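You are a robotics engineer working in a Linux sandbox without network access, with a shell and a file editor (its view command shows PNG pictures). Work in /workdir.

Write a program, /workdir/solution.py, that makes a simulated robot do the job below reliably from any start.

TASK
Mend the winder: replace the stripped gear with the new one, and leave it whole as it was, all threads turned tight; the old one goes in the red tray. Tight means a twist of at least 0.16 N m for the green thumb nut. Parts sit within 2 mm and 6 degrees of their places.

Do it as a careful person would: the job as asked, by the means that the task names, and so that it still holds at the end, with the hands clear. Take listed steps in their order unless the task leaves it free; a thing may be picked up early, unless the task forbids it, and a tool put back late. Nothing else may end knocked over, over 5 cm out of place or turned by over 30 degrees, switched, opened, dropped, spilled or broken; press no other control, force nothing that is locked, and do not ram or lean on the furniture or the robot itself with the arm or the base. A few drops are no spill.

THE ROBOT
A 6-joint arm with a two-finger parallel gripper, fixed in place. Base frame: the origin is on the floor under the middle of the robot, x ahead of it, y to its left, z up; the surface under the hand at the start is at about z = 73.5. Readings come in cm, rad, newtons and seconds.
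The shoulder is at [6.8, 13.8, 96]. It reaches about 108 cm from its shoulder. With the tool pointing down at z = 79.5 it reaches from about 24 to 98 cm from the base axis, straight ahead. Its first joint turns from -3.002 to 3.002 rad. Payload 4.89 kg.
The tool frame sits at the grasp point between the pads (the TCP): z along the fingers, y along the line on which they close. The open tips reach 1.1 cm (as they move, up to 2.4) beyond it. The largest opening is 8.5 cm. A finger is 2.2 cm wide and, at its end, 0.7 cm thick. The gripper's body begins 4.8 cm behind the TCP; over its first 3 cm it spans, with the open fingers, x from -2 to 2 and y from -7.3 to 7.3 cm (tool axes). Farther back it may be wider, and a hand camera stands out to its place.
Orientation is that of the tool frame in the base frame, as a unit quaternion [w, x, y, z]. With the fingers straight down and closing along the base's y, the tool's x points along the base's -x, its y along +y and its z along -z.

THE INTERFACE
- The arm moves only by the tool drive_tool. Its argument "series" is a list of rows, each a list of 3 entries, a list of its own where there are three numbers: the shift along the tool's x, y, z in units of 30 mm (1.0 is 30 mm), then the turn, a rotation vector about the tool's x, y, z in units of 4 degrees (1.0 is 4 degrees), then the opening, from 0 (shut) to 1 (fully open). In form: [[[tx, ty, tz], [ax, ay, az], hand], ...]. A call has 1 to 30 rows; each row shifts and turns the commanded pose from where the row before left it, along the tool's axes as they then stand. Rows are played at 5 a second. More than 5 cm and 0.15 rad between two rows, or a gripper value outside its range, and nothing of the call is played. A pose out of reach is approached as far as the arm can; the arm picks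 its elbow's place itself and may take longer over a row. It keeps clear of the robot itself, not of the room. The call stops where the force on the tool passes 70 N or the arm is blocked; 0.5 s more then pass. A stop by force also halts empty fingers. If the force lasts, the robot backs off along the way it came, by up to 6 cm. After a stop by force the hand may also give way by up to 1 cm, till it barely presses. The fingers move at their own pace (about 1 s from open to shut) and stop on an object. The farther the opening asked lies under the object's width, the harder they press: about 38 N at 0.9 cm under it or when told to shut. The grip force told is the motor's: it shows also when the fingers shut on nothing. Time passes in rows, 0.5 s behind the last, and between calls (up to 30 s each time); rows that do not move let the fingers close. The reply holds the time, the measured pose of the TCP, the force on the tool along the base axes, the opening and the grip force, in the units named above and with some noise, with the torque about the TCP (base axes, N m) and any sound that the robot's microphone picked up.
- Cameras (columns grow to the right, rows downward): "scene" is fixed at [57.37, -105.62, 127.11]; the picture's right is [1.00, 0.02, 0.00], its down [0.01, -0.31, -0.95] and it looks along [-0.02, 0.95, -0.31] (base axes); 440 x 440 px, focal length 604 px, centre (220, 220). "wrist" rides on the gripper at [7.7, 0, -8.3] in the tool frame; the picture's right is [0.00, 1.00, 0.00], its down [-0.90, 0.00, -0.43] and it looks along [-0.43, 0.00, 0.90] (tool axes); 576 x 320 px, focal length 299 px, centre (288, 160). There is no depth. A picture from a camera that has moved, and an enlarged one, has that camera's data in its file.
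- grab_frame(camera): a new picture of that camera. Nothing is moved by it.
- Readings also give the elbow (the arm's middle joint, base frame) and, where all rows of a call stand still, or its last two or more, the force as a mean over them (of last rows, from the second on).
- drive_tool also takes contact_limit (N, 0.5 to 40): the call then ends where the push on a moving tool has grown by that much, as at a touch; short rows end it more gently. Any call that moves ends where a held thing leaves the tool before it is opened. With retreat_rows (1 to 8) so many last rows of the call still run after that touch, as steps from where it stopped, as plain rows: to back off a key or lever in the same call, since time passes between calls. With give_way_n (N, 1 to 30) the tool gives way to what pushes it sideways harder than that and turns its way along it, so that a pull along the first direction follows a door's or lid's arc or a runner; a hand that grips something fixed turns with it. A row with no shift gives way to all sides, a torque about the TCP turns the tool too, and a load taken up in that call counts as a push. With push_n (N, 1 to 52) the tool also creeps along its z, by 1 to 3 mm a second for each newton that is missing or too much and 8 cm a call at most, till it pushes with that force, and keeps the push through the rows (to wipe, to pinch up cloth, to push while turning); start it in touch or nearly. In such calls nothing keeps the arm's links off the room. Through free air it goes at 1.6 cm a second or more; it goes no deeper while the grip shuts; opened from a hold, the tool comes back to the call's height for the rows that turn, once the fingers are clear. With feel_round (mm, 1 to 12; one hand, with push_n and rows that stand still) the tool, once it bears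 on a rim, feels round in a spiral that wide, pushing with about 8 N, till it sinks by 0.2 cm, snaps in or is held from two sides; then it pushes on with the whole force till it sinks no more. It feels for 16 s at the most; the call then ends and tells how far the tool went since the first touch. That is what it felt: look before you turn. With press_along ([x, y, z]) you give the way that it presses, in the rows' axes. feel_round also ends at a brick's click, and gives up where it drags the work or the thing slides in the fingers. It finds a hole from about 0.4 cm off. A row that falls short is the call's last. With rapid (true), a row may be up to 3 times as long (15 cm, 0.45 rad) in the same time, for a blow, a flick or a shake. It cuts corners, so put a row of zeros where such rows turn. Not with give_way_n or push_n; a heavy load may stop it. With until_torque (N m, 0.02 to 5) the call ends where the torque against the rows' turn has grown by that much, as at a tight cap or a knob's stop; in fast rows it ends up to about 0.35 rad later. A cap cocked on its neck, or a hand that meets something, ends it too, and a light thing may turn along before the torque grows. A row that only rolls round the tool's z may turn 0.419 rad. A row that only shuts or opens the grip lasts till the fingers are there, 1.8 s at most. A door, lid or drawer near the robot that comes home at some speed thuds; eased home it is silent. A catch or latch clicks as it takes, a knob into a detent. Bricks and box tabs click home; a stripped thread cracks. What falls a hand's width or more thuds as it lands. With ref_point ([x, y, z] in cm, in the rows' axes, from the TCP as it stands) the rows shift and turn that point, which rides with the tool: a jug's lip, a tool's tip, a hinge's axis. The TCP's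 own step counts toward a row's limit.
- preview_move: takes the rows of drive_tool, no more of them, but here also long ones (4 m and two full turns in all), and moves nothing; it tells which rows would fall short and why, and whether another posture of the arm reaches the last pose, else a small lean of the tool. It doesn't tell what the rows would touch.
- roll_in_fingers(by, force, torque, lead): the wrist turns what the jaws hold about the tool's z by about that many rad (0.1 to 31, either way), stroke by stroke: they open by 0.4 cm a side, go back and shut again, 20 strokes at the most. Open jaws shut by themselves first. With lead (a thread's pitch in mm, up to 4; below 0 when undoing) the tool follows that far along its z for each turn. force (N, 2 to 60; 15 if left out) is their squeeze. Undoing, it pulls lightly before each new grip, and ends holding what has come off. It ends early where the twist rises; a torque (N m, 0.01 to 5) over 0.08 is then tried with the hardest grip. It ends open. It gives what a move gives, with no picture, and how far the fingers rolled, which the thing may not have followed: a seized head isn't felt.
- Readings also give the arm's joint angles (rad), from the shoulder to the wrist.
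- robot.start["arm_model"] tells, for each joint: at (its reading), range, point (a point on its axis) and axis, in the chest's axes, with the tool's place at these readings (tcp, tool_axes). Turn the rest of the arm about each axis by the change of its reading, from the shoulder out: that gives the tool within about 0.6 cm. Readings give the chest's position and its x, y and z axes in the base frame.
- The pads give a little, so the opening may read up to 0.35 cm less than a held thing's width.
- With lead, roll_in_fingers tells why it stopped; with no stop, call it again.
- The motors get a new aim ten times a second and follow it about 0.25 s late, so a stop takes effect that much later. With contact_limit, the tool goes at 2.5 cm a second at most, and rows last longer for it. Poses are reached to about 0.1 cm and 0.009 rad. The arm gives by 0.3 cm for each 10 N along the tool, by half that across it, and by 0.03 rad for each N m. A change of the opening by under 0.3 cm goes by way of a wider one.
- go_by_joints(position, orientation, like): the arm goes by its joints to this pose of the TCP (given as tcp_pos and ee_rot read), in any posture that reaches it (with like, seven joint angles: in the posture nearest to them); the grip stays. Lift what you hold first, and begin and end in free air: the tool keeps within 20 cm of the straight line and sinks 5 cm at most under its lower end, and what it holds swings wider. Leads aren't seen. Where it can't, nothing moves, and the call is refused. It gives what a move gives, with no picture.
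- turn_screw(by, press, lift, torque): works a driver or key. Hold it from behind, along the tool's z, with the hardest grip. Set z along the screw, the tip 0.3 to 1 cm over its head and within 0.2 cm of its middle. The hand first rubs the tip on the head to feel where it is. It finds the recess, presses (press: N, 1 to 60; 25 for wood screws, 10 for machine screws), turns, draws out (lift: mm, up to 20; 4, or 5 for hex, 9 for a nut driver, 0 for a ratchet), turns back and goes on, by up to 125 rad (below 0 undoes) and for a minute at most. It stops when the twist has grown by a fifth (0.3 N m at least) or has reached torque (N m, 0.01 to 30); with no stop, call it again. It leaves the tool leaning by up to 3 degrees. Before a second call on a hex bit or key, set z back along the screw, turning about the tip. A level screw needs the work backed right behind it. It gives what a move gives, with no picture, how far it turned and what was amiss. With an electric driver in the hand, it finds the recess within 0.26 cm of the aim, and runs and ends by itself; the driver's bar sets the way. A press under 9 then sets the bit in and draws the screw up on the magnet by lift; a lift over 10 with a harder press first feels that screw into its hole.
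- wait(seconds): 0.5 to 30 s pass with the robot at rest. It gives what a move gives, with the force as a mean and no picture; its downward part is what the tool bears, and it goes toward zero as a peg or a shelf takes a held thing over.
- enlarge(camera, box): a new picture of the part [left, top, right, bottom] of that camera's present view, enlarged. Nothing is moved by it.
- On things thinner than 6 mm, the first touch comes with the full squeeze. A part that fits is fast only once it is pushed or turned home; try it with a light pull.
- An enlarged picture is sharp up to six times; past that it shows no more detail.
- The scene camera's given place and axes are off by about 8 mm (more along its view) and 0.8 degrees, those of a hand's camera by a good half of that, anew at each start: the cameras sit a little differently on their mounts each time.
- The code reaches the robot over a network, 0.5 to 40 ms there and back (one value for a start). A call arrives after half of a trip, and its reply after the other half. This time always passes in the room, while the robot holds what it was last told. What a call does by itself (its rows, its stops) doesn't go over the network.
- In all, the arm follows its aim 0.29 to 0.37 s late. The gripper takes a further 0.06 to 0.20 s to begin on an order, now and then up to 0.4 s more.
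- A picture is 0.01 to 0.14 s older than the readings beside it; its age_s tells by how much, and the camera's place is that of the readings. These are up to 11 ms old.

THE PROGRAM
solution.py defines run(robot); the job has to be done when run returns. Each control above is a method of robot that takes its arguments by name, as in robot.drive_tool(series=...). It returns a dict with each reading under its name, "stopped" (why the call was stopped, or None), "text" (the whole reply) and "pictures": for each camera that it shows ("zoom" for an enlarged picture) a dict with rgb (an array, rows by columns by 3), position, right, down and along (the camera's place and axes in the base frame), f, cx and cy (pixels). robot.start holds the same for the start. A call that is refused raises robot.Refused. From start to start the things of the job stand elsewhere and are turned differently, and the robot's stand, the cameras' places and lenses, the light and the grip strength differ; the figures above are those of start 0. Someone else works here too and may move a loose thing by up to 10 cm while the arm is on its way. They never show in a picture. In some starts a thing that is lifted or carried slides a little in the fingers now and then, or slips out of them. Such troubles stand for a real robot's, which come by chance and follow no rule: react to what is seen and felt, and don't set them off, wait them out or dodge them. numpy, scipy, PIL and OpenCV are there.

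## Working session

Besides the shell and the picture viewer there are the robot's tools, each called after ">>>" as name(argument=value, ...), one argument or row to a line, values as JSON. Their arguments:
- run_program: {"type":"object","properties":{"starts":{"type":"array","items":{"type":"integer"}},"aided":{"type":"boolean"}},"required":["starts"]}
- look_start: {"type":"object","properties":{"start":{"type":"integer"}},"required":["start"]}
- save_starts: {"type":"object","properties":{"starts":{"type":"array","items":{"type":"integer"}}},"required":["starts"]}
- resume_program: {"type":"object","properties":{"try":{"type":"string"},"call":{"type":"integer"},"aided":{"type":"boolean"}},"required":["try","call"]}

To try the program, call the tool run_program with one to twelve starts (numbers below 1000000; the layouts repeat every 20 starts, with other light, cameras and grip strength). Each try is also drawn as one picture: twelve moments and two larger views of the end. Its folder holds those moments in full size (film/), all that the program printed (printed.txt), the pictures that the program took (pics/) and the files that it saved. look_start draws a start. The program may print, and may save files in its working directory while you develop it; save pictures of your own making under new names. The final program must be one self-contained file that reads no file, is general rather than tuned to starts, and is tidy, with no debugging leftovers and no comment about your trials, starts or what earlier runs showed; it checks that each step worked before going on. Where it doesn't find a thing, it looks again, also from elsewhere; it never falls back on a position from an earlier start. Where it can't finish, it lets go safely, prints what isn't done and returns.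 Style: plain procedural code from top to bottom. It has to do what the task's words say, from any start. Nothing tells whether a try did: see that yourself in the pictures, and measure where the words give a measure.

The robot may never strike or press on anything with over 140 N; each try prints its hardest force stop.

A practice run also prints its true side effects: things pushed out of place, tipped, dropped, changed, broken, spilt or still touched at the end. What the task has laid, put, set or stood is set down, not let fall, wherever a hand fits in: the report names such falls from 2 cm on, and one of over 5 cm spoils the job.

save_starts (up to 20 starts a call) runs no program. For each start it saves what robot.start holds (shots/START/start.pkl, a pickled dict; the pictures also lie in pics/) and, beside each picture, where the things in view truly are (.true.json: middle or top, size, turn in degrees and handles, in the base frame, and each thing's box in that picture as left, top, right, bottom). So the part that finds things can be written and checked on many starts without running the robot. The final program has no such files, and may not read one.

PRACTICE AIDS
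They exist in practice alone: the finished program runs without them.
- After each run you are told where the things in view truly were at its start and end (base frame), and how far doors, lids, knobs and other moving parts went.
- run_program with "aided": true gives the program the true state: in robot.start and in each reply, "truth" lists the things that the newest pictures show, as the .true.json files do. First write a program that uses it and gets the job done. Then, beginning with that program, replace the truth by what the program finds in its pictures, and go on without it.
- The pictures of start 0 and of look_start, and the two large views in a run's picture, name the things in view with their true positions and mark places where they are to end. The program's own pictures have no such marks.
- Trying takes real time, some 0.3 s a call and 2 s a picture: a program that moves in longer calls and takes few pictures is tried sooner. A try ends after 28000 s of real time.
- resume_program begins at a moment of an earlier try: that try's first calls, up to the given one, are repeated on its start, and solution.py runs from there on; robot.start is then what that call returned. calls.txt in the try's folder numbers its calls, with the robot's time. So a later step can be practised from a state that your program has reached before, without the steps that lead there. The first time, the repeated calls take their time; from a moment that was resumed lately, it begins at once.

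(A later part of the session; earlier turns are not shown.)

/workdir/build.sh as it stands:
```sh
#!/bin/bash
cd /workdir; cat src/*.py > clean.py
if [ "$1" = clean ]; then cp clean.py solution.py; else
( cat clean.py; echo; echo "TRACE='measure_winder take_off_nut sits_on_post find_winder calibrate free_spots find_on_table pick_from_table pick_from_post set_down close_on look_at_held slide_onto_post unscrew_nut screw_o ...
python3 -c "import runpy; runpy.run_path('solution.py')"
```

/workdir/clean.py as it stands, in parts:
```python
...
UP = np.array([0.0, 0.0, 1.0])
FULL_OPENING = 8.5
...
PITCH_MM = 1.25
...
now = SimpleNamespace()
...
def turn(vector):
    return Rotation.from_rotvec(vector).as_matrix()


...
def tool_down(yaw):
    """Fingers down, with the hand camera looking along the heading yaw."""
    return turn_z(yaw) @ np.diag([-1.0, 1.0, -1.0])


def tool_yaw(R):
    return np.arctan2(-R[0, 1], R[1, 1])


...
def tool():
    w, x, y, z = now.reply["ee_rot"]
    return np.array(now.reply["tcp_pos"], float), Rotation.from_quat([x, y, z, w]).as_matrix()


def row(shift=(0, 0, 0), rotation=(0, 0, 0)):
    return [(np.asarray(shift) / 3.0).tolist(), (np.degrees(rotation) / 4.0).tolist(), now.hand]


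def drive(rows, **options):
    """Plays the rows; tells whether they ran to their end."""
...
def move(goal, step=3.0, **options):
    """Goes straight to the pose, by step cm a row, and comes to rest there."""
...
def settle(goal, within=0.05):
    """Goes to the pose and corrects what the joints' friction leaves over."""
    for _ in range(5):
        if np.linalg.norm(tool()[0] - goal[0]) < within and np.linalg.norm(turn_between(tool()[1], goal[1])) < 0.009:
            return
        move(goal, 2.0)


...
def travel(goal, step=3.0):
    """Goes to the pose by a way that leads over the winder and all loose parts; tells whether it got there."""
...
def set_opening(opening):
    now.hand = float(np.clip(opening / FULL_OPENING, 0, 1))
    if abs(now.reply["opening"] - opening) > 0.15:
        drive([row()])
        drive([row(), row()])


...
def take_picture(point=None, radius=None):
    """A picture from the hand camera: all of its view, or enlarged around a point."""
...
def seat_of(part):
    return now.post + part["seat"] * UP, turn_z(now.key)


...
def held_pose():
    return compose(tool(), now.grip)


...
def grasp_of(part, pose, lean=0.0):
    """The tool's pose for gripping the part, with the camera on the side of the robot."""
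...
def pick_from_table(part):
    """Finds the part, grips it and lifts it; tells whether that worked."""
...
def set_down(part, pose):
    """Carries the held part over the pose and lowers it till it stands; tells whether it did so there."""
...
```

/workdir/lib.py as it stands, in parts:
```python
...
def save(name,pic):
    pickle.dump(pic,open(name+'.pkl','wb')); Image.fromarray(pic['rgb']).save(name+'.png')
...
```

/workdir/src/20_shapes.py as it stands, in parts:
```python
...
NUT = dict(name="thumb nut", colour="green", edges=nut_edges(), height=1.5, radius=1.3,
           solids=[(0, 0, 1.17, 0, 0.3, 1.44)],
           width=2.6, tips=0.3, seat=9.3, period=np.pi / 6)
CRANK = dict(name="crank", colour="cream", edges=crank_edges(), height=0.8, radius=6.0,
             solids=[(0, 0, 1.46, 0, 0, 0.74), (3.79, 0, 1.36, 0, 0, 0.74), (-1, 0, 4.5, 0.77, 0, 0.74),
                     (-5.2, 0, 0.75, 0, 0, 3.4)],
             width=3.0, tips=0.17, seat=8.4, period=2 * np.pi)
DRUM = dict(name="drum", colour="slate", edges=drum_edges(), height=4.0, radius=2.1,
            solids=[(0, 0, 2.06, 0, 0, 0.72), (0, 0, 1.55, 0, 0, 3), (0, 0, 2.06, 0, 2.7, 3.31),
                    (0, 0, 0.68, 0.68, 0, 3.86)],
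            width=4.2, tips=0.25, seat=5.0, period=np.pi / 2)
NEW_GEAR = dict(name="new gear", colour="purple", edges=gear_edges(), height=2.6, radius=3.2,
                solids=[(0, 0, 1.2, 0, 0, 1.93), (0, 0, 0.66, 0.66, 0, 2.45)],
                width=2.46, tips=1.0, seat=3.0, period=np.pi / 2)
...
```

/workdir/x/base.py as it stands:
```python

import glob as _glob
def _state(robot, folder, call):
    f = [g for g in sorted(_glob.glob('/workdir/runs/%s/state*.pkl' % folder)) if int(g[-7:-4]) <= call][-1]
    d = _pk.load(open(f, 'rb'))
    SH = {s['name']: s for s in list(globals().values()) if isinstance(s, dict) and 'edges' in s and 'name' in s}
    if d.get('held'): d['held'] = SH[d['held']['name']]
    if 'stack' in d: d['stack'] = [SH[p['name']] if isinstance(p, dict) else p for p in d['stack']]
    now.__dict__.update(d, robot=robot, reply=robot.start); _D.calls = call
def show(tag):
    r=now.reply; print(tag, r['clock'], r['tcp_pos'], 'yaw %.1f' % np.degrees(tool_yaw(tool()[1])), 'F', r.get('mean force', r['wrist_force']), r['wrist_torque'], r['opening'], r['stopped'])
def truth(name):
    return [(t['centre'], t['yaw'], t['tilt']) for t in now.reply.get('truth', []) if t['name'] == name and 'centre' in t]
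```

View /workdir/start0/pics/000_wrist.png

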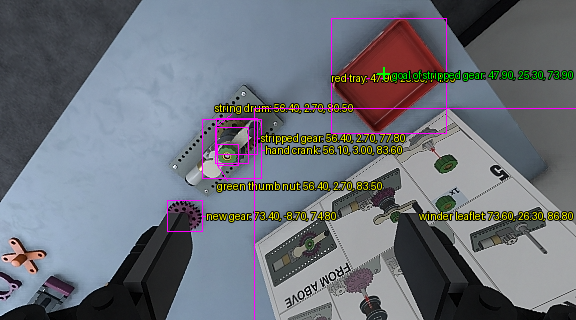

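View /workdir/start0/pics/000_scene.png

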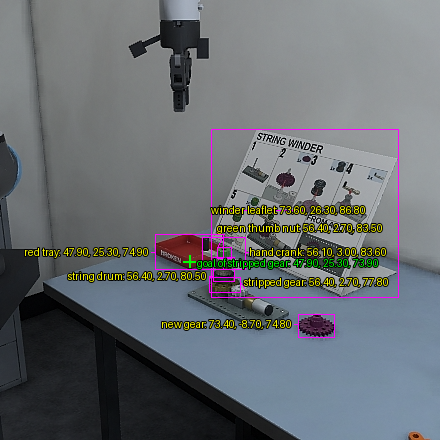

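```bash
cd /workdir && for r in runs/011* runs/012*; do f=$( [ -f $r/log.txt ] && echo $r/log.txt || echo $r/printed.txt ); echo == $r $(grep -o "post \[.*\]" $r/printed.txt | tail -1); awk '/> screw_on_nut/,/< screw_on_nut/' $f | grep -vE "^\s*(<|>|!!.*crank)" | cut -c1-260; done
```

```text
== runs/011_start0 post [56.44 2.67 73.56]
        fit030 thumb nut <[56.35  2.69 85.47] y15.0 t0.6> score 0.84 0.1s TRUE [56.4, 2.7] foot 85.4 y-45.0 t0
    #275 drive_tool {'contact_limit': 4} [56.58, 2.55, 86.76] F [-0.8, -0.4, 0.3] T [0.02, -0.01, 0.03] open 2.63 38.1 ['stopped in row 14: the force on the tool changed by as much as was asked; the commanded pose now lies on the r']
    #276 drive_tool {'push_n': 4} [56.45, 2.6, 86.5] F [-1.0, 0.98, 1.66] T [0.06, 0.05, 0.0] open 2.63 37.6 []
    !!#277 green thumb nut MOVED [-0.05 -0.03  2.  ] -> [56.4  2.7 84. ] yaw -90->-76 tilt 0 0
    #277 roll_in_fingers {'by': 31, 'force': 20, 'torque': 0.25, 'lead': 1.25} [56.5, 2.69, 86.26] F [-0.51, -0.1, 0.15] T [0.0, -0.01, -0.02] open 3.91 0.0 ['fingers rolled: 19.373', 'strokes: 7']
    !!#278 green thumb nut MOVED [56.4  2.7 84. ] -> [56.4  2.7 83.7] yaw -76->104 tilt 0 0
    #278 roll_in_fingers {'by': 31, 'force': 20, 'torque': 0.25, 'lead': 1.25} [56.38, 2.65, 86.11] F [-0.08, 0.04, -0.09] T [-0.03, -0.02, 0.02] open 3.91 0.2 ['fingers rolled: 15.708', 'strokes: 6']
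    !!#279 green thumb nut MOVED [56.4  2.7 83.7] -> [56.4  2.7 83.5] yaw 104->105 tilt 0 0
    #279 roll_in_fingers {'by': 31, 'force': 20, 'torque': 0.25, 'lead': 1.25} [56.39, 2.66, 86.07] F [0.04, -0.05, -0.03] T [0.01, -0.01, -0.01] open 3.91 0.1 ['fingers rolled: 5.323', 'strokes: 4', 'stopped: the twist at the wrist rose to the torque asked fo
== runs/011_start1 post [ 70.57 -11.48 73.55]
== runs/011_start2 post [81.19 -0.88 73.5 ]
      !!#318 green thumb nut in hand [-0.05  0.04  2.  ] -> [-0.02  0.03  1.87] yaw -88->-69 tilt 1 1
        fit032 thumb nut <[81.29 -0.86 85.26] y6.0 t1.0> score 0.88 0.1s TRUE [81.3, -0.8] foot 85.3 y-24.0 t1
        fit033 thumb nut <[81.18 -0.82 84.78] y16.5 t0.1> score 0.85 0.1s TRUE [81.2, -0.8] foot 84.8 y-13.0 t1
    #331 drive_tool {'contact_limit': 4} [81.2, -0.84, 86.23] F [-0.5, 0.6, -0.2] T [-0.04, -0.05, -0.01] open 2.52 49.4 ['stopped in row 18: the force on the tool changed by as much as was asked; the commanded pose now lies on the r']
    #332 drive_tool {'push_n': 4} [81.2, -0.84, 86.23] F [-1.25, 0.51, 3.85] T [0.04, -0.02, 0.01] open 2.52 49.6 []
    #333 roll_in_fingers {'by': 31, 'force': 20, 'torque': 0.25, 'lead': 1.25} [81.14, -0.86, 85.98] F [-0.21, -0.09, -0.03] T [-0.01, 0.0, 0.0] open 3.8 0.1 ['fingers rolled: 19.548', 'strokes: 7']
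    !!#334 green thumb nut MOVED [81.2 -0.8 83.9] -> [81.2 -0.8 83.6] yaw -58->122 tilt 0 0
    #334 roll_in_fingers {'by': 31, 'force': 20, 'torque': 0.25, 'lead': 1.25} [81.21, -0.85, 85.78] F [-0.21, -0.16, 0.14] T [0.02, -0.01, 0.0] open 3.8 0.1 ['fingers rolled: 15.708', 'strokes: 6']
    !!#335 green thumb nut MOVED [81.2 -0.8 83.6] -> [81.2 -0.8 83.5] yaw 122->-14 tilt 0 0
    #335 roll_in_fingers {'by': 31, 'force': 20, 'torque': 0.25, 'lead': 1.25} [81.18, -0.86, 85.77] F [-0.12, 0.05, 0.07] T [-0.01, 0.01, 0.0] open 3.8 0.0 ['fingers rolled: 2.286', 'strokes: 3', 'stopped: the twist at the wrist rose to the torque asked for']
== runs/011_start3 post [63.51 -4.39 73.57]
        fit030 thumb nut <[63.46 -4.24 85.31] y16.9 t0.7> score 0.83 0.1s TRUE [63.5, -4.2] foot 85.3 y-43.0 t0
    #272 drive_tool {'contact_limit': 4} [63.47, -4.38, 86.31] F [0.1, -0.8, -0.1] T [0.03, 0.01, 0.0] open 2.61 43.9 ['stopped in row 18: the force on the tool changed by as much as was asked; the commanded pose now lies on the r']
    #273 drive_tool {'push_n': 4} [63.46, -4.39, 86.31] F [-0.61, 0.18, 3.86] T [0.05, 0.02, -0.03] open 2.61 43.7 []
    #274 roll_in_fingers {'by': 31, 'force': 20, 'torque': 0.25, 'lead': 1.25} [63.5, -4.41, 86.07] F [0.09, -0.21, -0.52] T [-0.01, 0.02, 0.0] open 3.87 0.0 ['fingers rolled: 19.373', 'strokes: 7']
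    !!#275 green thumb nut MOVED [63.5 -4.4 83.9] -> [63.5 -4.4 83.6] yaw -70->110 tilt 0 0
    #275 roll_in_fingers {'by': 31, 'force': 20, 'torque': 0.25, 'lead': 1.25} [63.5, -4.41, 85.85] F [0.03, 0.09, -0.15] T [0.0, 0.02, -0.01] open 3.87 0.1 ['fingers rolled: 15.708', 'strokes: 6']
    !!#276 green thumb nut MOVED [63.5 -4.4 83.6] -> [63.5 -4.4 83.5] yaw 110->-36 tilt 0 0
    #276 roll_in_fingers {'by': 31, 'force': 20, 'torque': 0.25, 'lead': 1.25} [63.51, -4.39, 85.85] F [0.16, 0.11, 0.09] T [0.02, -0.03, -0.02] open 3.87 0.0 ['fingers rolled: 2.217', 'strokes: 3', 'stopped: the twist at the wrist rose to the torque asked for
== runs/012_start10 post [81.23 -0.83 73.56]
        fit035 thumb nut <[81.19 -0.95 85.43] y13.7 t0.6> score 0.85 0.3s TRUE [81.2, -0.9] foot 85.4 y-46.0 t0
    #290 drive_tool {'contact_limit': 4} [81.15, -0.87, 86.26] F [0.0, -1.0, -0.3] T [0.0, -0.01, 0.03] open 2.62 39.3 ['stopped in row 18: the force on the tool changed by as much as was asked; the commanded pose now lies on the r']
    #291 drive_tool {'push_n': 4} [81.15, -0.87, 86.26] F [-0.85, -0.62, 3.92] T [-0.01, 0.04, 0.0] open 2.62 39.6 []
    #292 roll_in_fingers {'by': 31, 'force': 20, 'torque': 0.25, 'lead': 1.25} [81.22, -0.84, 85.97] F [0.12, -0.07, -0.6] T [0.0, -0.01, 0.0] open 3.88 0.1 ['fingers rolled: 19.373', 'strokes: 7']
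    !!#293 green thumb nut MOVED [81.2 -0.8 83.9] -> [81.2 -0.8 83.6] yaw -77->103 tilt 0 0
    #293 roll_in_fingers {'by': 31, 'force': 20, 'torque': 0.25, 'lead': 1.25} [81.17, -0.86, 85.75] F [-0.07, -0.01, 0.12] T [0.01, 0.0, 0.0] open 3.88 0.1 ['fingers rolled: 15.708', 'strokes: 6']
    !!#294 green thumb nut MOVED [81.2 -0.8 83.6] -> [81.2 -0.8 83.5] yaw 103->-40 tilt 0 0
    #294 roll_in_fingers {'by': 31, 'force': 20, 'torque': 0.25, 'lead': 1.25} [81.2, -0.93, 85.69] F [0.03, 0.09, -0.01] T [0.03, 0.02, -0.01] open 3.89 0.0 ['fingers rolled: 2.217', 'strokes: 3', 'stopped: the twist at the wrist rose to the torque asked for'
== runs/012_start11 post [67.08 -7.88 73.55]
        fit030 thumb nut <[66.96 -7.85 85.49] y14.0 t0.5> score 0.83 0.4s TRUE [67.0, -7.8] foot 85.5 y-45.0 t0
    #268 drive_tool {'contact_limit': 4} [67.13, -7.88, 86.71] F [0.1, 0.9, 0.7] T [0.01, 0.01, -0.01] open 2.6 45.5 ['stopped in row 15: the force on the tool changed by as much as was asked; the commanded pose now lies on the r']
    #269 drive_tool {'push_n': 4} [67.14, -7.88, 86.71] F [-0.39, 0.34, 3.75] T [-0.02, 0.03, 0.01] open 2.6 46.1 []
    !!#270 green thumb nut MOVED [-0.12  0.02  2.01] -> [ 49.  -43.6   1.3] yaw -90->94 tilt 0 90
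    #270 roll_in_fingers {'by': 31, 'force': 20, 'torque': 0.25, 'lead': 1.25} [67.05, -7.87, 86.39] F [-0.02, 0.1, -0.05] T [-0.02, 0.02, -0.01] open 0.0 37.2 ['heard: thud, thud', 'fingers rolled: 3.84', 'strokes: 2', 'stopped: the grip shut on nothing']
== runs/012_start12 post [67.04 -0.83 73.54]
        fit032 thumb nut <[67.14 -0.84 85.3 ] y12.8 t0.7> score 0.85 0.3s TRUE [67.2, -0.8] foot 85.3 y-47.0 t0
    #286 drive_tool {'contact_limit': 4} [67.03, -0.85, 86.35] F [-2.54, -0.88, -0.62] T [0.07, 0.12, -0.03] open 2.58 41.0 []
    #287 drive_tool {'push_n': 4} [67.02, -0.85, 86.35] F [-2.11, -2.76, 3.96] T [0.06, 0.15, 0.0] open 2.58 41.1 []
    #288 roll_in_fingers {'by': 31, 'force': 20, 'torque': 0.25, 'lead': 1.25} [66.98, -0.88, 85.99] F [-0.05, 0.01, 0.08] T [-0.02, 0.01, 0.03] open 3.9 0.1 ['fingers rolled: 19.373', 'strokes: 7']
    !!#289 green thumb nut MOVED [67.  -0.8 83.9] -> [67.  -0.8 83.6] yaw -78->101 tilt 0 0
    #289 roll_in_fingers {'by': 31, 'force': 20, 'torque': 0.25, 'lead': 1.25} [67.01, -0.84, 85.82] F [-0.11, -0.08, -0.01] T [0.01, -0.01, 0.04] open 3.9 0.2 ['fingers rolled: 15.708', 'strokes: 6']
    !!#290 green thumb nut MOVED [67.  -0.8 83.6] -> [67.  -0.8 83.5] yaw 101->-38 tilt 0 0
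    #290 roll_in_fingers {'by': 31, 'force': 20, 'torque': 0.25, 'lead': 1.25} [67.03, -0.76, 85.81] F [-0.17, 0.12, -0.25] T [-0.03, -0.02, 0.01] open 3.93 0.1 ['fingers rolled: 2.321', 'strokes: 3', 'stopped: the twist at the wrist rose to the torque asked f
== runs/012_start13 post [63.55 -4.4 73.54]
        fit030 thumb nut <[63.57 -4.32 85.44] y16.1 t0.8> score 0.85 0.4s TRUE [63.6, -4.3] foot 85.4 y-44.0 t0
    #275 drive_tool {'contact_limit': 4} [63.46, -4.41, 86.3] F [-1.0, 0.7, 0.1] T [0.0, 0.01, 0.0] open 2.6 49.9 ['stopped in row 17: the force on the tool changed by as much as was asked; the commanded pose now lies on the r']
    #276 drive_tool {'push_n': 4} [63.46, -4.41, 86.3] F [-4.29, 3.02, 4.18] T [0.06, 0.06, -0.02] open 2.6 50.1 []
    #277 roll_in_fingers {'by': 31, 'force': 20, 'torque': 0.25, 'lead': 1.25} [63.54, -4.43, 86.05] F [-0.17, 0.26, -0.17] T [-0.04, 0.0, 0.03] open 3.87 0.1 ['fingers rolled: 19.373', 'strokes: 7']
    !!#278 green thumb nut MOVED [63.5 -4.4 83.9] -> [63.5 -4.4 83.6] yaw -73->110 tilt 0 0
    #278 roll_in_fingers {'by': 31, 'force': 20, 'torque': 0.25, 'lead': 1.25} [63.55, -4.38, 85.93] F [-0.06, 0.14, -0.03] T [0.02, 0.0, 0.02] open 3.83 0.0 ['fingers rolled: 15.708', 'strokes: 6']
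    !!#279 green thumb nut MOVED [63.5 -4.4 83.6] -> [63.5 -4.4 83.5] yaw 110->-41 tilt 0 0
    #279 roll_in_fingers {'by': 31, 'force': 20, 'torque': 0.25, 'lead': 1.25} [63.5, -4.43, 85.95] F [-0.1, 0.21, 0.04] T [0.01, 0.04, 0.0] open 3.81 0.0 ['fingers rolled: 2.269', 'strokes: 3', 'stopped: the twist at the wrist rose to the torque asked for']
== runs/012_start14 post [63.48 9.74 73.57]
        fit030 thumb nut <[63.54  9.79 85.6 ] y15.8 t1.0> score 0.84 0.8s TRUE [63.6, 9.9] foot 85.5 y-44.0 t0
    #257 drive_tool {'contact_limit': 4} [63.47, 9.73, 86.33] F [1.0, -0.7, 0.3] T [0.0, 0.0, -0.02] open 2.62 41.6 ['stopped in row 18: the force on the tool changed by as much as was asked; the commanded pose now lies on the r']
    #258 drive_tool {'push_n': 4} [63.47, 9.73, 86.33] F [-0.48, -0.15, 3.31] T [0.01, 0.03, 0.01] open 2.62 42.2 []
    #259 roll_in_fingers {'by': 31, 'force': 20, 'torque': 0.25, 'lead': 1.25} [63.51, 9.76, 86.05] F [0.12, 0.02, -0.15] T [0.01, 0.0, -0.02] open 3.9 0.1 ['fingers rolled: 19.199', 'strokes: 7']
    !!#260 green thumb nut MOVED [63.5  9.8 83.9] -> [63.5  9.8 83.6] yaw -64->117 tilt 0 0
    #260 roll_in_fingers {'by': 31, 'force': 20, 'torque': 0.25, 'lead': 1.25} [63.43, 9.77, 85.87] F [0.02, 0.06, 0.08] T [0.0, 0.02, -0.02] open 3.9 0.0 ['fingers rolled: 15.708', 'strokes: 6']
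    !!#261 green thumb nut MOVED [63.5  9.8 83.6] -> [63.5  9.8 83.5] yaw 117->-38 tilt 0 0
    #261 roll_in_fingers {'by': 31, 'force': 20, 'torque': 0.25, 'lead': 1.25} [63.48, 9.75, 85.85] F [-0.04, 0.12, -0.09] T [-0.01, 0.04, -0.01] open 3.93 0.2 ['fingers rolled: 2.304', 'strokes: 3', 'stopped: the twist at the wrist rose to the torque asked fo
== runs/012_start15 post [70.56 2.67 73.59]
        fit032 thumb nut <[70.83  2.82 85.49] y15.3 t0.7> score 0.85 0.4s TRUE [70.9, 2.9] foot 85.5 y-44.0 t0
    #284 drive_tool {'contact_limit': 4} [70.5, 2.63, 86.41] F [-0.1, -1.1, -0.1] T [0.04, 0.0, 0.02] open 2.6 40.9 ['stopped in row 17: the force on the tool changed by as much as was asked; the commanded pose now lies on the r']
    #285 drive_tool {'push_n': 4} [70.51, 2.63, 86.41] F [-1.58, -2.19, 4.17] T [0.11, 0.16, -0.05] open 2.6 40.5 []
    #286 roll_in_fingers {'by': 31, 'force': 20, 'torque': 0.25, 'lead': 1.25} [70.6, 2.7, 86.09] F [0.14, -0.12, -0.6] T [0.03, -0.02, -0.03] open 3.88 0.0 ['fingers rolled: 19.373', 'strokes: 7']
    !!#287 green thumb nut MOVED [70.6  2.7 83.9] -> [70.6  2.7 83.6] yaw -74->106 tilt 0 0
    #287 roll_in_fingers {'by': 31, 'force': 20, 'torque': 0.25, 'lead': 1.25} [70.61, 2.67, 85.83] F [0.03, 0.06, -0.06] T [-0.01, -0.02, -0.03] open 3.88 0.1 ['fingers rolled: 15.708', 'strokes: 6']
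    !!#288 green thumb nut MOVED [70.6  2.7 83.6] -> [70.6  2.7 83.5] yaw 106->-38 tilt 0 0
    #288 roll_in_fingers {'by': 31, 'force': 20, 'torque': 0.25, 'lead': 1.25} [70.59, 2.66, 85.81] F [0.04, 0.06, -0.05] T [-0.01, 0.02, 0.0] open 3.92 0.1 ['fingers rolled: 2.199', 'strokes: 3', 'stopped: the twist at the wrist rose to the torque asked for']
== runs/012_start4 post [56.41 2.67 73.59]
        fit032 thumb nut <[56.53  2.64 85.6 ] y14.3 t0.5> score 0.86 0.3s TRUE [56.6, 2.7] foot 85.6 y-46.0 t0
    #292 drive_tool {'contact_limit': 4} [56.38, 2.61, 86.42] F [-0.17, 0.73, -0.66] T [0.0, -0.02, -0.02] open 2.6 43.6 ['stopped in row 18: the force on the tool changed by as much as was asked; the commanded pose now lies on the r']
    #293 drive_tool {'push_n': 4} [56.38, 2.61, 86.42] F [-1.06, 0.3, 4.15] T [0.04, 0.02, 0.02] open 2.6 44.0 []
    #294 roll_in_fingers {'by': 31, 'force': 20, 'torque': 0.25, 'lead': 1.25} [56.39, 2.71, 86.31] F [0.62, -0.22, -0.34] T [0.01, -0.01, 0.01] open 3.87 0.1 ['fingers rolled: 19.373', 'strokes: 7']
    !!#295 green thumb nut MOVED [56.4  2.7 83.9] -> [56.4  2.7 83.6] yaw -76->105 tilt 0 0
    #295 roll_in_fingers {'by': 31, 'force': 20, 'torque': 0.25, 'lead': 1.25} [56.45, 2.67, 86.23] F [0.05, -0.05, -0.13] T [0.0, 0.0, 0.0] open 3.96 0.0 ['fingers rolled: 15.708', 'strokes: 6']
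    !!#296 green thumb nut MOVED [56.4  2.7 83.6] -> [56.4  2.7 83.5] yaw 105->-38 tilt 0 0
    #296 roll_in_fingers {'by': 31, 'force': 20, 'torque': 0.25, 'lead': 1.25} [56.41, 2.64, 86.23] F [0.06, 0.26, -0.11] T [-0.02, -0.01, 0.03] open 3.92 0.0 ['fingers rolled: 2.234', 'strokes: 3', 'stopped: the twist at the wrist rose to the torque asked for
== runs/012_start5 post [63.51 -4.38 73.53]
        fit032 thumb nut <[63.55 -4.28 85.59] y13.5 t0.6> score 0.84 0.3s TRUE [63.6, -4.3] foot 85.6 y-46.0 t0
    #296 drive_tool {'contact_limit': 4} [63.43, -4.43, 86.32] F [0.5, -1.0, -0.1] T [0.09, 0.05, -0.04] open 2.61 42.1 ['stopped in row 16: the force on the tool changed by as much as was asked; the commanded pose now lies on the r']
    #297 drive_tool {'push_n': 4} [63.43, -4.43, 86.32] F [-0.79, -0.05, 3.98] T [0.08, 0.05, 0.0] open 2.61 41.1 []
    #298 roll_in_fingers {'by': 31, 'force': 20, 'torque': 0.25, 'lead': 1.25} [63.52, -4.37, 86.03] F [0.0, -0.05, -0.02] T [0.02, 0.0, -0.04] open 3.89 0.0 ['fingers rolled: 19.373', 'strokes: 7']
    !!#299 green thumb nut MOVED [63.5 -4.4 83.9] -> [63.5 -4.4 83.6] yaw -77->103 tilt 0 0
    #299 roll_in_fingers {'by': 31, 'force': 20, 'torque': 0.25, 'lead': 1.25} [63.54, -4.38, 85.81] F [0.13, -0.11, -0.01] T [-0.02, 0.0, -0.04] open 3.89 0.1 ['fingers rolled: 15.708', 'strokes: 6']
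    !!#300 green thumb nut MOVED [63.5 -4.4 83.6] -> [63.5 -4.4 83.5] yaw 103->-38 tilt 0 0
    #300 roll_in_fingers {'by': 31, 'force': 20, 'torque': 0.25, 'lead': 1.25} [63.5, -4.36, 85.8] F [-0.11, 0.14, -0.1] T [0.0, 0.0, 0.02] open 3.83 0.0 ['fingers rolled: 2.304', 'strokes: 3', 'stopped: the twist at the wrist rose to the torque asked for']
== runs/012_start6 post [67.04 6.23 73.6 ]
        fit030 thumb nut <[67.    6.3  85.57] y18.4 t0.4> score 0.87 0.3s TRUE [67.1, 6.3] foot 85.5 y138.0 t0
    #277 drive_tool {'contact_limit': 4} [66.99, 6.16, 86.37] F [-0.6, -1.0, 0.1] T [-0.07, -0.01, 0.03] open 2.56 43.8 ['stopped in row 18: the force on the tool changed by as much as was asked; the commanded pose now lies on the r']
    #278 drive_tool {'push_n': 4} [66.99, 6.15, 86.36] F [-1.17, -0.06, 3.94] T [0.0, -0.03, -0.02] open 2.56 43.9 []
    #279 roll_in_fingers {'by': 31, 'force': 20, 'torque': 0.25, 'lead': 1.25} [67.03, 6.24, 86.12] F [-0.14, -0.05, -0.57] T [-0.02, -0.02, 0.0] open 3.89 0.1 ['fingers rolled: 19.199', 'strokes: 7']
    !!#280 green thumb nut MOVED [67.   6.2 83.9] -> [67.   6.2 83.6] yaw 120->-59 tilt 0 0
    #280 roll_in_fingers {'by': 31, 'force': 20, 'torque': 0.25, 'lead': 1.25} [67.01, 6.24, 85.94] F [-0.05, 0.15, 0.12] T [0.0, 0.0, -0.03] open 3.89 0.2 ['fingers rolled: 15.708', 'strokes: 6']
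    !!#281 green thumb nut MOVED [67.   6.2 83.6] -> [67.   6.2 83.5] yaw -59->138 tilt 0 0
    #281 roll_in_fingers {'by': 31, 'force': 20, 'torque': 0.25, 'lead': 1.25} [67.02, 6.24, 85.94] F [0.06, 0.08, -0.07] T [-0.01, -0.01, 0.0] open 3.85 0.0 ['fingers rolled: 2.199', 'strokes: 3', 'stopped: the twist at the wrist rose to the torque asked for'
== runs/012_start7 post [67.01 -0.86 73.51]
== runs/012_start8 post [70.05 -5.18 75.98]
== runs/012_start9 post [59.96 -0.86 73.56]
        fit030 thumb nut <[59.85 -0.8  85.47] y16.1 t0.6> score 0.83 0.3s TRUE [59.9, -0.8] foot 85.5 y-44.0 t0
    #263 drive_tool {'contact_limit': 4} [59.93, -0.9, 86.31] F [-0.7, -0.3, -0.9] T [-0.01, -0.01, 0.01] open 2.61 43.6 ['stopped in row 16: the force on the tool changed by as much as was asked; the commanded pose now lies on the r']
    #264 drive_tool {'push_n': 4} [59.93, -0.9, 86.31] F [-0.94, 0.23, 3.37] T [0.0, 0.0, -0.02] open 2.61 43.6 []
    #265 roll_in_fingers {'by': 31, 'force': 20, 'torque': 0.25, 'lead': 1.25} [60.01, -0.84, 86.03] F [-0.02, -0.11, -0.02] T [0.01, 0.0, 0.0] open 3.89 0.1 ['fingers rolled: 19.373', 'strokes: 7']
    !!#266 green thumb nut MOVED [60.  -0.8 83.9] -> [60.  -0.8 83.6] yaw -74->107 tilt 0 0
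    #266 roll_in_fingers {'by': 31, 'force': 20, 'torque': 0.25, 'lead': 1.25} [59.96, -0.86, 85.86] F [0.03, 0.0, 0.13] T [-0.01, -0.01, 0.01] open 3.89 0.0 ['fingers rolled: 15.708', 'strokes: 6']
    !!#267 green thumb nut MOVED [60.  -0.8 83.6] -> [60.  -0.8 83.5] yaw 107->-38 tilt 0 0
    #267 roll_in_fingers {'by': 31, 'force': 20, 'torque': 0.25, 'lead': 1.25} [59.93, -0.85, 85.86] F [0.03, -0.06, 0.15] T [0.05, 0.0, -0.04] open 3.91 0.1 ['fingers rolled: 2.251', 'strokes: 3', 'stopped: the twist at the wrist rose to the torque asked for'
```

```bash
cd /workdir && cat x/base.py > x/e.py && cat >> x/e.py <<'E'
def _run(robot):
    _state(robot, '011_start0', 282)
    set_opening(4.2)
    grasp = grasp_of(NUT, seat_of(NUT))
    travel((grasp[0] + 3 * UP, grasp[1])); settle(grasp); set_opening(1.4); take_picture()
    print('before', truth('green thumb nut'))
    for _ in range(4):
        now.reply = now.robot.roll_in_fingers(by=31, force=20, torque=0.25, lead=PITCH_MM)
        print(now.reply['stopped'], [l for l in now.reply['text'].split('\n') if 'rolled' in l or 'heard' in l], truth('green thumb nut'))
        if now.reply['stopped']: break
    print(now.reply['text'])
    now.hand = now.reply['opening'] / FULL_OPENING
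    move((tool()[0], tool_down(now.front)))
    set_opening(0); take_picture()
    y0 = tool_yaw(tool()[1])
    for sign in (1, -1):
        for k in range(14 if sign > 0 else 40):
            drive([row(rotation=(0, 0, 0.008 * sign)), row(), row()])
            print('%.1f' % np.degrees(tool_yaw(tool()[1]) - y0), now.reply['wrist_torque'][2], truth('green thumb nut')[0][1], truth('hand crank')[0][1], now.reply['stopped'] or '', end=' | ')
            if sign > 0 and abs(now.reply['wrist_torque'][2]) > 0.3: break
        print()
E
./build.sh x/e.py
```

```text
(no output)
```

>>> resume_program(
  try="011_start0",
  call=282,
  aided=true,
)

```text
start 0: the program ran to its end; ended at 910 s after 60 calls; force stops 0; side effects: tw nut is still touched; picture: runs/014_start0/film.png
truly, at the start (base frame, cm): new gear middle [73.4, -8.7, 74.8], turned -101.0 degrees; string drum middle [56.4, 2.7, 80.5], turned -45.0 degrees; hand crank middle [56.1, 3.0, 83.6], turned -45.0 degrees; green thumb nut middle [56.4, 2.7, 83.5], turned -45.0 degrees; stripped gear middle [56.4, 2.7, 77.8], turned -45.0 degrees; red tray top [47.9, 25.3, 73.9], turned -45.0 degrees; red tray middle [47.9, 25.3, 74.9], turned -45.0 degrees; winder leaflet middle [73.6, 26.3, 86.8], turned -49.0 degrees
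truly, at the end (base frame, cm): new gear middle [56.5, 2.7, 77.8], turned -135.0 degrees; string drum middle [56.5, 2.7, 80.5], turned -46.0 degrees; hand crank middle [56.2, 3.0, 83.6], turned -46.0 degrees; green thumb nut middle [56.4, 2.7, 83.5], turned -74.0 degrees; stripped gear middle [48.1, 25.4, 75.2], turned -45.0 degrees; red tray top [47.9, 25.3, 73.9], turned -45.0 degrees; red tray middle [47.9, 25.3, 74.9], turned -45.0 degrees; winder leaflet middle [73.6, 26.3, 86.8], turned -49.0 degrees
before [([56.4, 2.7, 83.7], 68.0, 0)]
the twist at the wrist rose to the torque asked for ['fingers rolled: 9.076'] [([56.4, 2.7, 83.5], -85.0, 0)]
clock: 850.6
tcp_pos: [56.42, 2.75, 85.35]
ee_rot: [-0.003, 0.511, 0.859, -0.005]
wrist_force: [-0.3, 0.6, -0.7]
mean force: [0.04, -0.02, -0.1]
wrist_torque: [0.04, 0.01, -0.01]
opening: 3.88
finger_force: 0.0
joint angles: [-0.209, 0.26, 0.0, 2.086, 2.337, 1.58, 0.864]
elbow: [16.9, -1.6, 137.04]
chest position: [0.0, 0.0, 96.0]
chest axes: [[1.0, 0.0, 0.0], [0.0, 1.0, 0.0], [0.0, 0.0, 1.0]]
fingers rolled: 9.076
strokes: 5
stopped: the twist at the wrist rose to the torque asked for
0.0 0.02 -85.0 -46.0  | -0.1 0.21 -85.0 -46.0  | -0.5 0.32 -86.0 -46.0  | 
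-0.4 0.07 -86.0 -46.0  | -0.4 0.05 -86.0 -46.0  | -0.1 -0.08 -86.0 -46.0  | 0.1 -0.1 -86.0 -46.0  | 0.7 -0.16 -86.0 -46.0  | 1.2 -0.21 -86.0 -46.0  | 1.5 -0.15 -86.0 -46.0  | 2.1 -0.2 -86.0 -46.0  | 2.5 -0.16 -86.0 -46.0  | 3.1 -0.24 -85.0 -46.0  | 3.2 -0.22 -86.0 -46.0  | 3.7 -0.3 -85.0 -46.0  | 4.3 -0.29 -85.0 -46.0  | 4.9 -0.24 -85.0 -46.0  | 5.0 -0.25 -85.0 -46.0  | 5.4 -0.27 -84.0 -46.0  | 6.0 -0.23 -84.0 -46.0  | 6.5 -0.24 -83.0 -46.0  | 7.2 -0.23 -83.0 -46.0  | 7.2 -0.27 -83.0 -46.0  | 7.8 -0.23 -82.0 -46.0  | 8.3 -0.24 -82.0 -46.0  | 8.8 -0.27 -81.0 -46.0  | 9.6 -0.25 -80.0 -46.0  | 9.6 -0.22 -80.0 -46.0  | 10.2 -0.25 -80.0 -46.0  | 10.8 -0.22 -79.0 -46.0  | 11.5 -0.23 -79.0 -46.0  | 11.6 -0.17 -78.0 -46.0  | 12.3 -0.14 -78.0 -46.0  | 12.6 -0.14 -78.0 -46.0  | 13.2 -0.16 -77.0 -46.0  | 13.6 -0.13 -77.0 -46.0  | 14.3 -0.15 -76.0 -46.0  | 14.6 -0.18 -76.0 -46.0  | 14.9 -0.17 -76.0 -46.0  | 15.7 -0.2 -75.0 -46.0  | 15.8 -0.17 -75.0 -46.0  | 16.3 -0.2 -74.0 -46.0  | 17.1 -0.14 -74.0 -46.0  | 
mount [ 0.11 -0.22 -0.64] [0.01 0.58 0.04] post [56.44  2.67 73.56] real s 275
```

```bash
cd /workdir && cat x/base.py > x/e.py && cat >> x/e.py <<'E'
def _run(robot):
    _state(robot, '011_start0', 139)
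    sc = now.robot.grab_frame(camera='scene')['pictures']['scene']
    for part in (NEW_GEAR, DRUM, CRANK, NUT):
        if not pick_from_table(part): continue
        pose = now.places[part['name']]
        p = np.array([55., -15., 105.])
        y0 = tool_yaw(tool()[1])
        move((p, tool_down(y0)))
        for k, (a, yy) in enumerate(((-1.25, 0), (-0.3, 0))):
            move((p, turn([a, 0, 0]) @ tool_down(yy)))
            c = held_pose()[0] - np.array(sc['position']); 
            u = sc['cx'] + sc['f'] * (c @ sc['right']) / (c @ sc['along']); v = sc['cy'] + sc['f'] * (c @ sc['down']) / (c @ sc['along'])
            z = now.robot.enlarge(camera='scene', box=[int(u - 40), int(v - 40), int(u + 40), int(v + 40)])['pictures']['zoom']
            _Im.fromarray(z['rgb']).save('under_%s_%d.png' % (part['name'].replace(' ', '_'), k))
        move((p, tool_down(y0)))
        set_down(part, pose)
E
./build.sh x/e.py
```

```text
(no output)
```

>>> resume_program(
  try="011_start0",
  call=139,
  aided=true,
)

```text
start 0: the program ran to its end; ended at 688 s after 132 calls; force stops 0; side effects: none; picture: runs/015_start0/film.png
truly, at the start (base frame, cm): new gear middle [73.4, -8.7, 74.8], turned -101.0 degrees; string drum middle [56.4, 2.7, 80.5], turned -45.0 degrees; hand crank middle [56.1, 3.0, 83.6], turned -45.0 degrees; green thumb nut middle [56.4, 2.7, 83.5], turned -45.0 degrees; stripped gear middle [56.4, 2.7, 77.8], turned -45.0 degrees; red tray top [47.9, 25.3, 73.9], turned -45.0 degrees; red tray middle [47.9, 25.3, 74.9], turned -45.0 degrees; winder leaflet middle [73.6, 26.3, 86.8], turned -49.0 degrees
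truly, at the end (base frame, cm): new gear middle [73.5, -8.7, 74.8], turned -101.0 degrees; string drum middle [44.8, 10.4, 75.5], turned -45.0 degrees; hand crank middle [56.8, -14.1, 75.2], turned -46.0 degrees; green thumb nut middle [48.4, -5.6, 74.2], turned -46.0 degrees; stripped gear middle [48.1, 25.4, 75.2], turned -45.0 degrees; red tray top [47.9, 25.3, 73.9], turned -45.0 degrees; red tray middle [47.9, 25.3, 74.9], turned -45.0 degrees; winder leaflet middle [73.6, 26.3, 86.8], turned -49.0 degrees
mount [ 0.11 -0.22 -0.64] [0.01 0.58 0.04] post [56.44  2.67 73.56] real s 255
```

```bash
cd /workdir && cat mos.py; python3 mos.py v/a.png 4 0.9 runs/015_start0/under_*_0.png runs/015_start0/under_*_1.png
```

```text
import sys, cv2, numpy as np
def mos(out, files, cols=3, scale=1.0, label=True):
    ims=[cv2.imread(f) for f in files]
    ims=[cv2.resize(i,None,fx=scale,fy=scale,interpolation=cv2.INTER_CUBIC if scale>1 else cv2.INTER_AREA) for i in ims]
    H=max(i.shape[0] for i in ims);W=max(i.shape[1] for i in ims)
    rows=(len(ims)+cols-1)//cols
    M=np.zeros((rows*H,cols*W,3),np.uint8)
    for k,(i,f) in enumerate(zip(ims,files)):
        y,x=k//cols*H,k%cols*W
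        M[y:y+i.shape[0],x:x+i.shape[1]]=i
        if label: cv2.putText(M,f.replace('runs/','').replace('/pics','').replace('.png','')[-34:],(x+3,y+12),0,0.42,(0,255,255),1)
    cv2.imwrite(out,M)
if __name__=='__main__':
    mos(sys.argv[1],sys.argv[4:],int(sys.argv[2]),float(sys.argv[3]))
```

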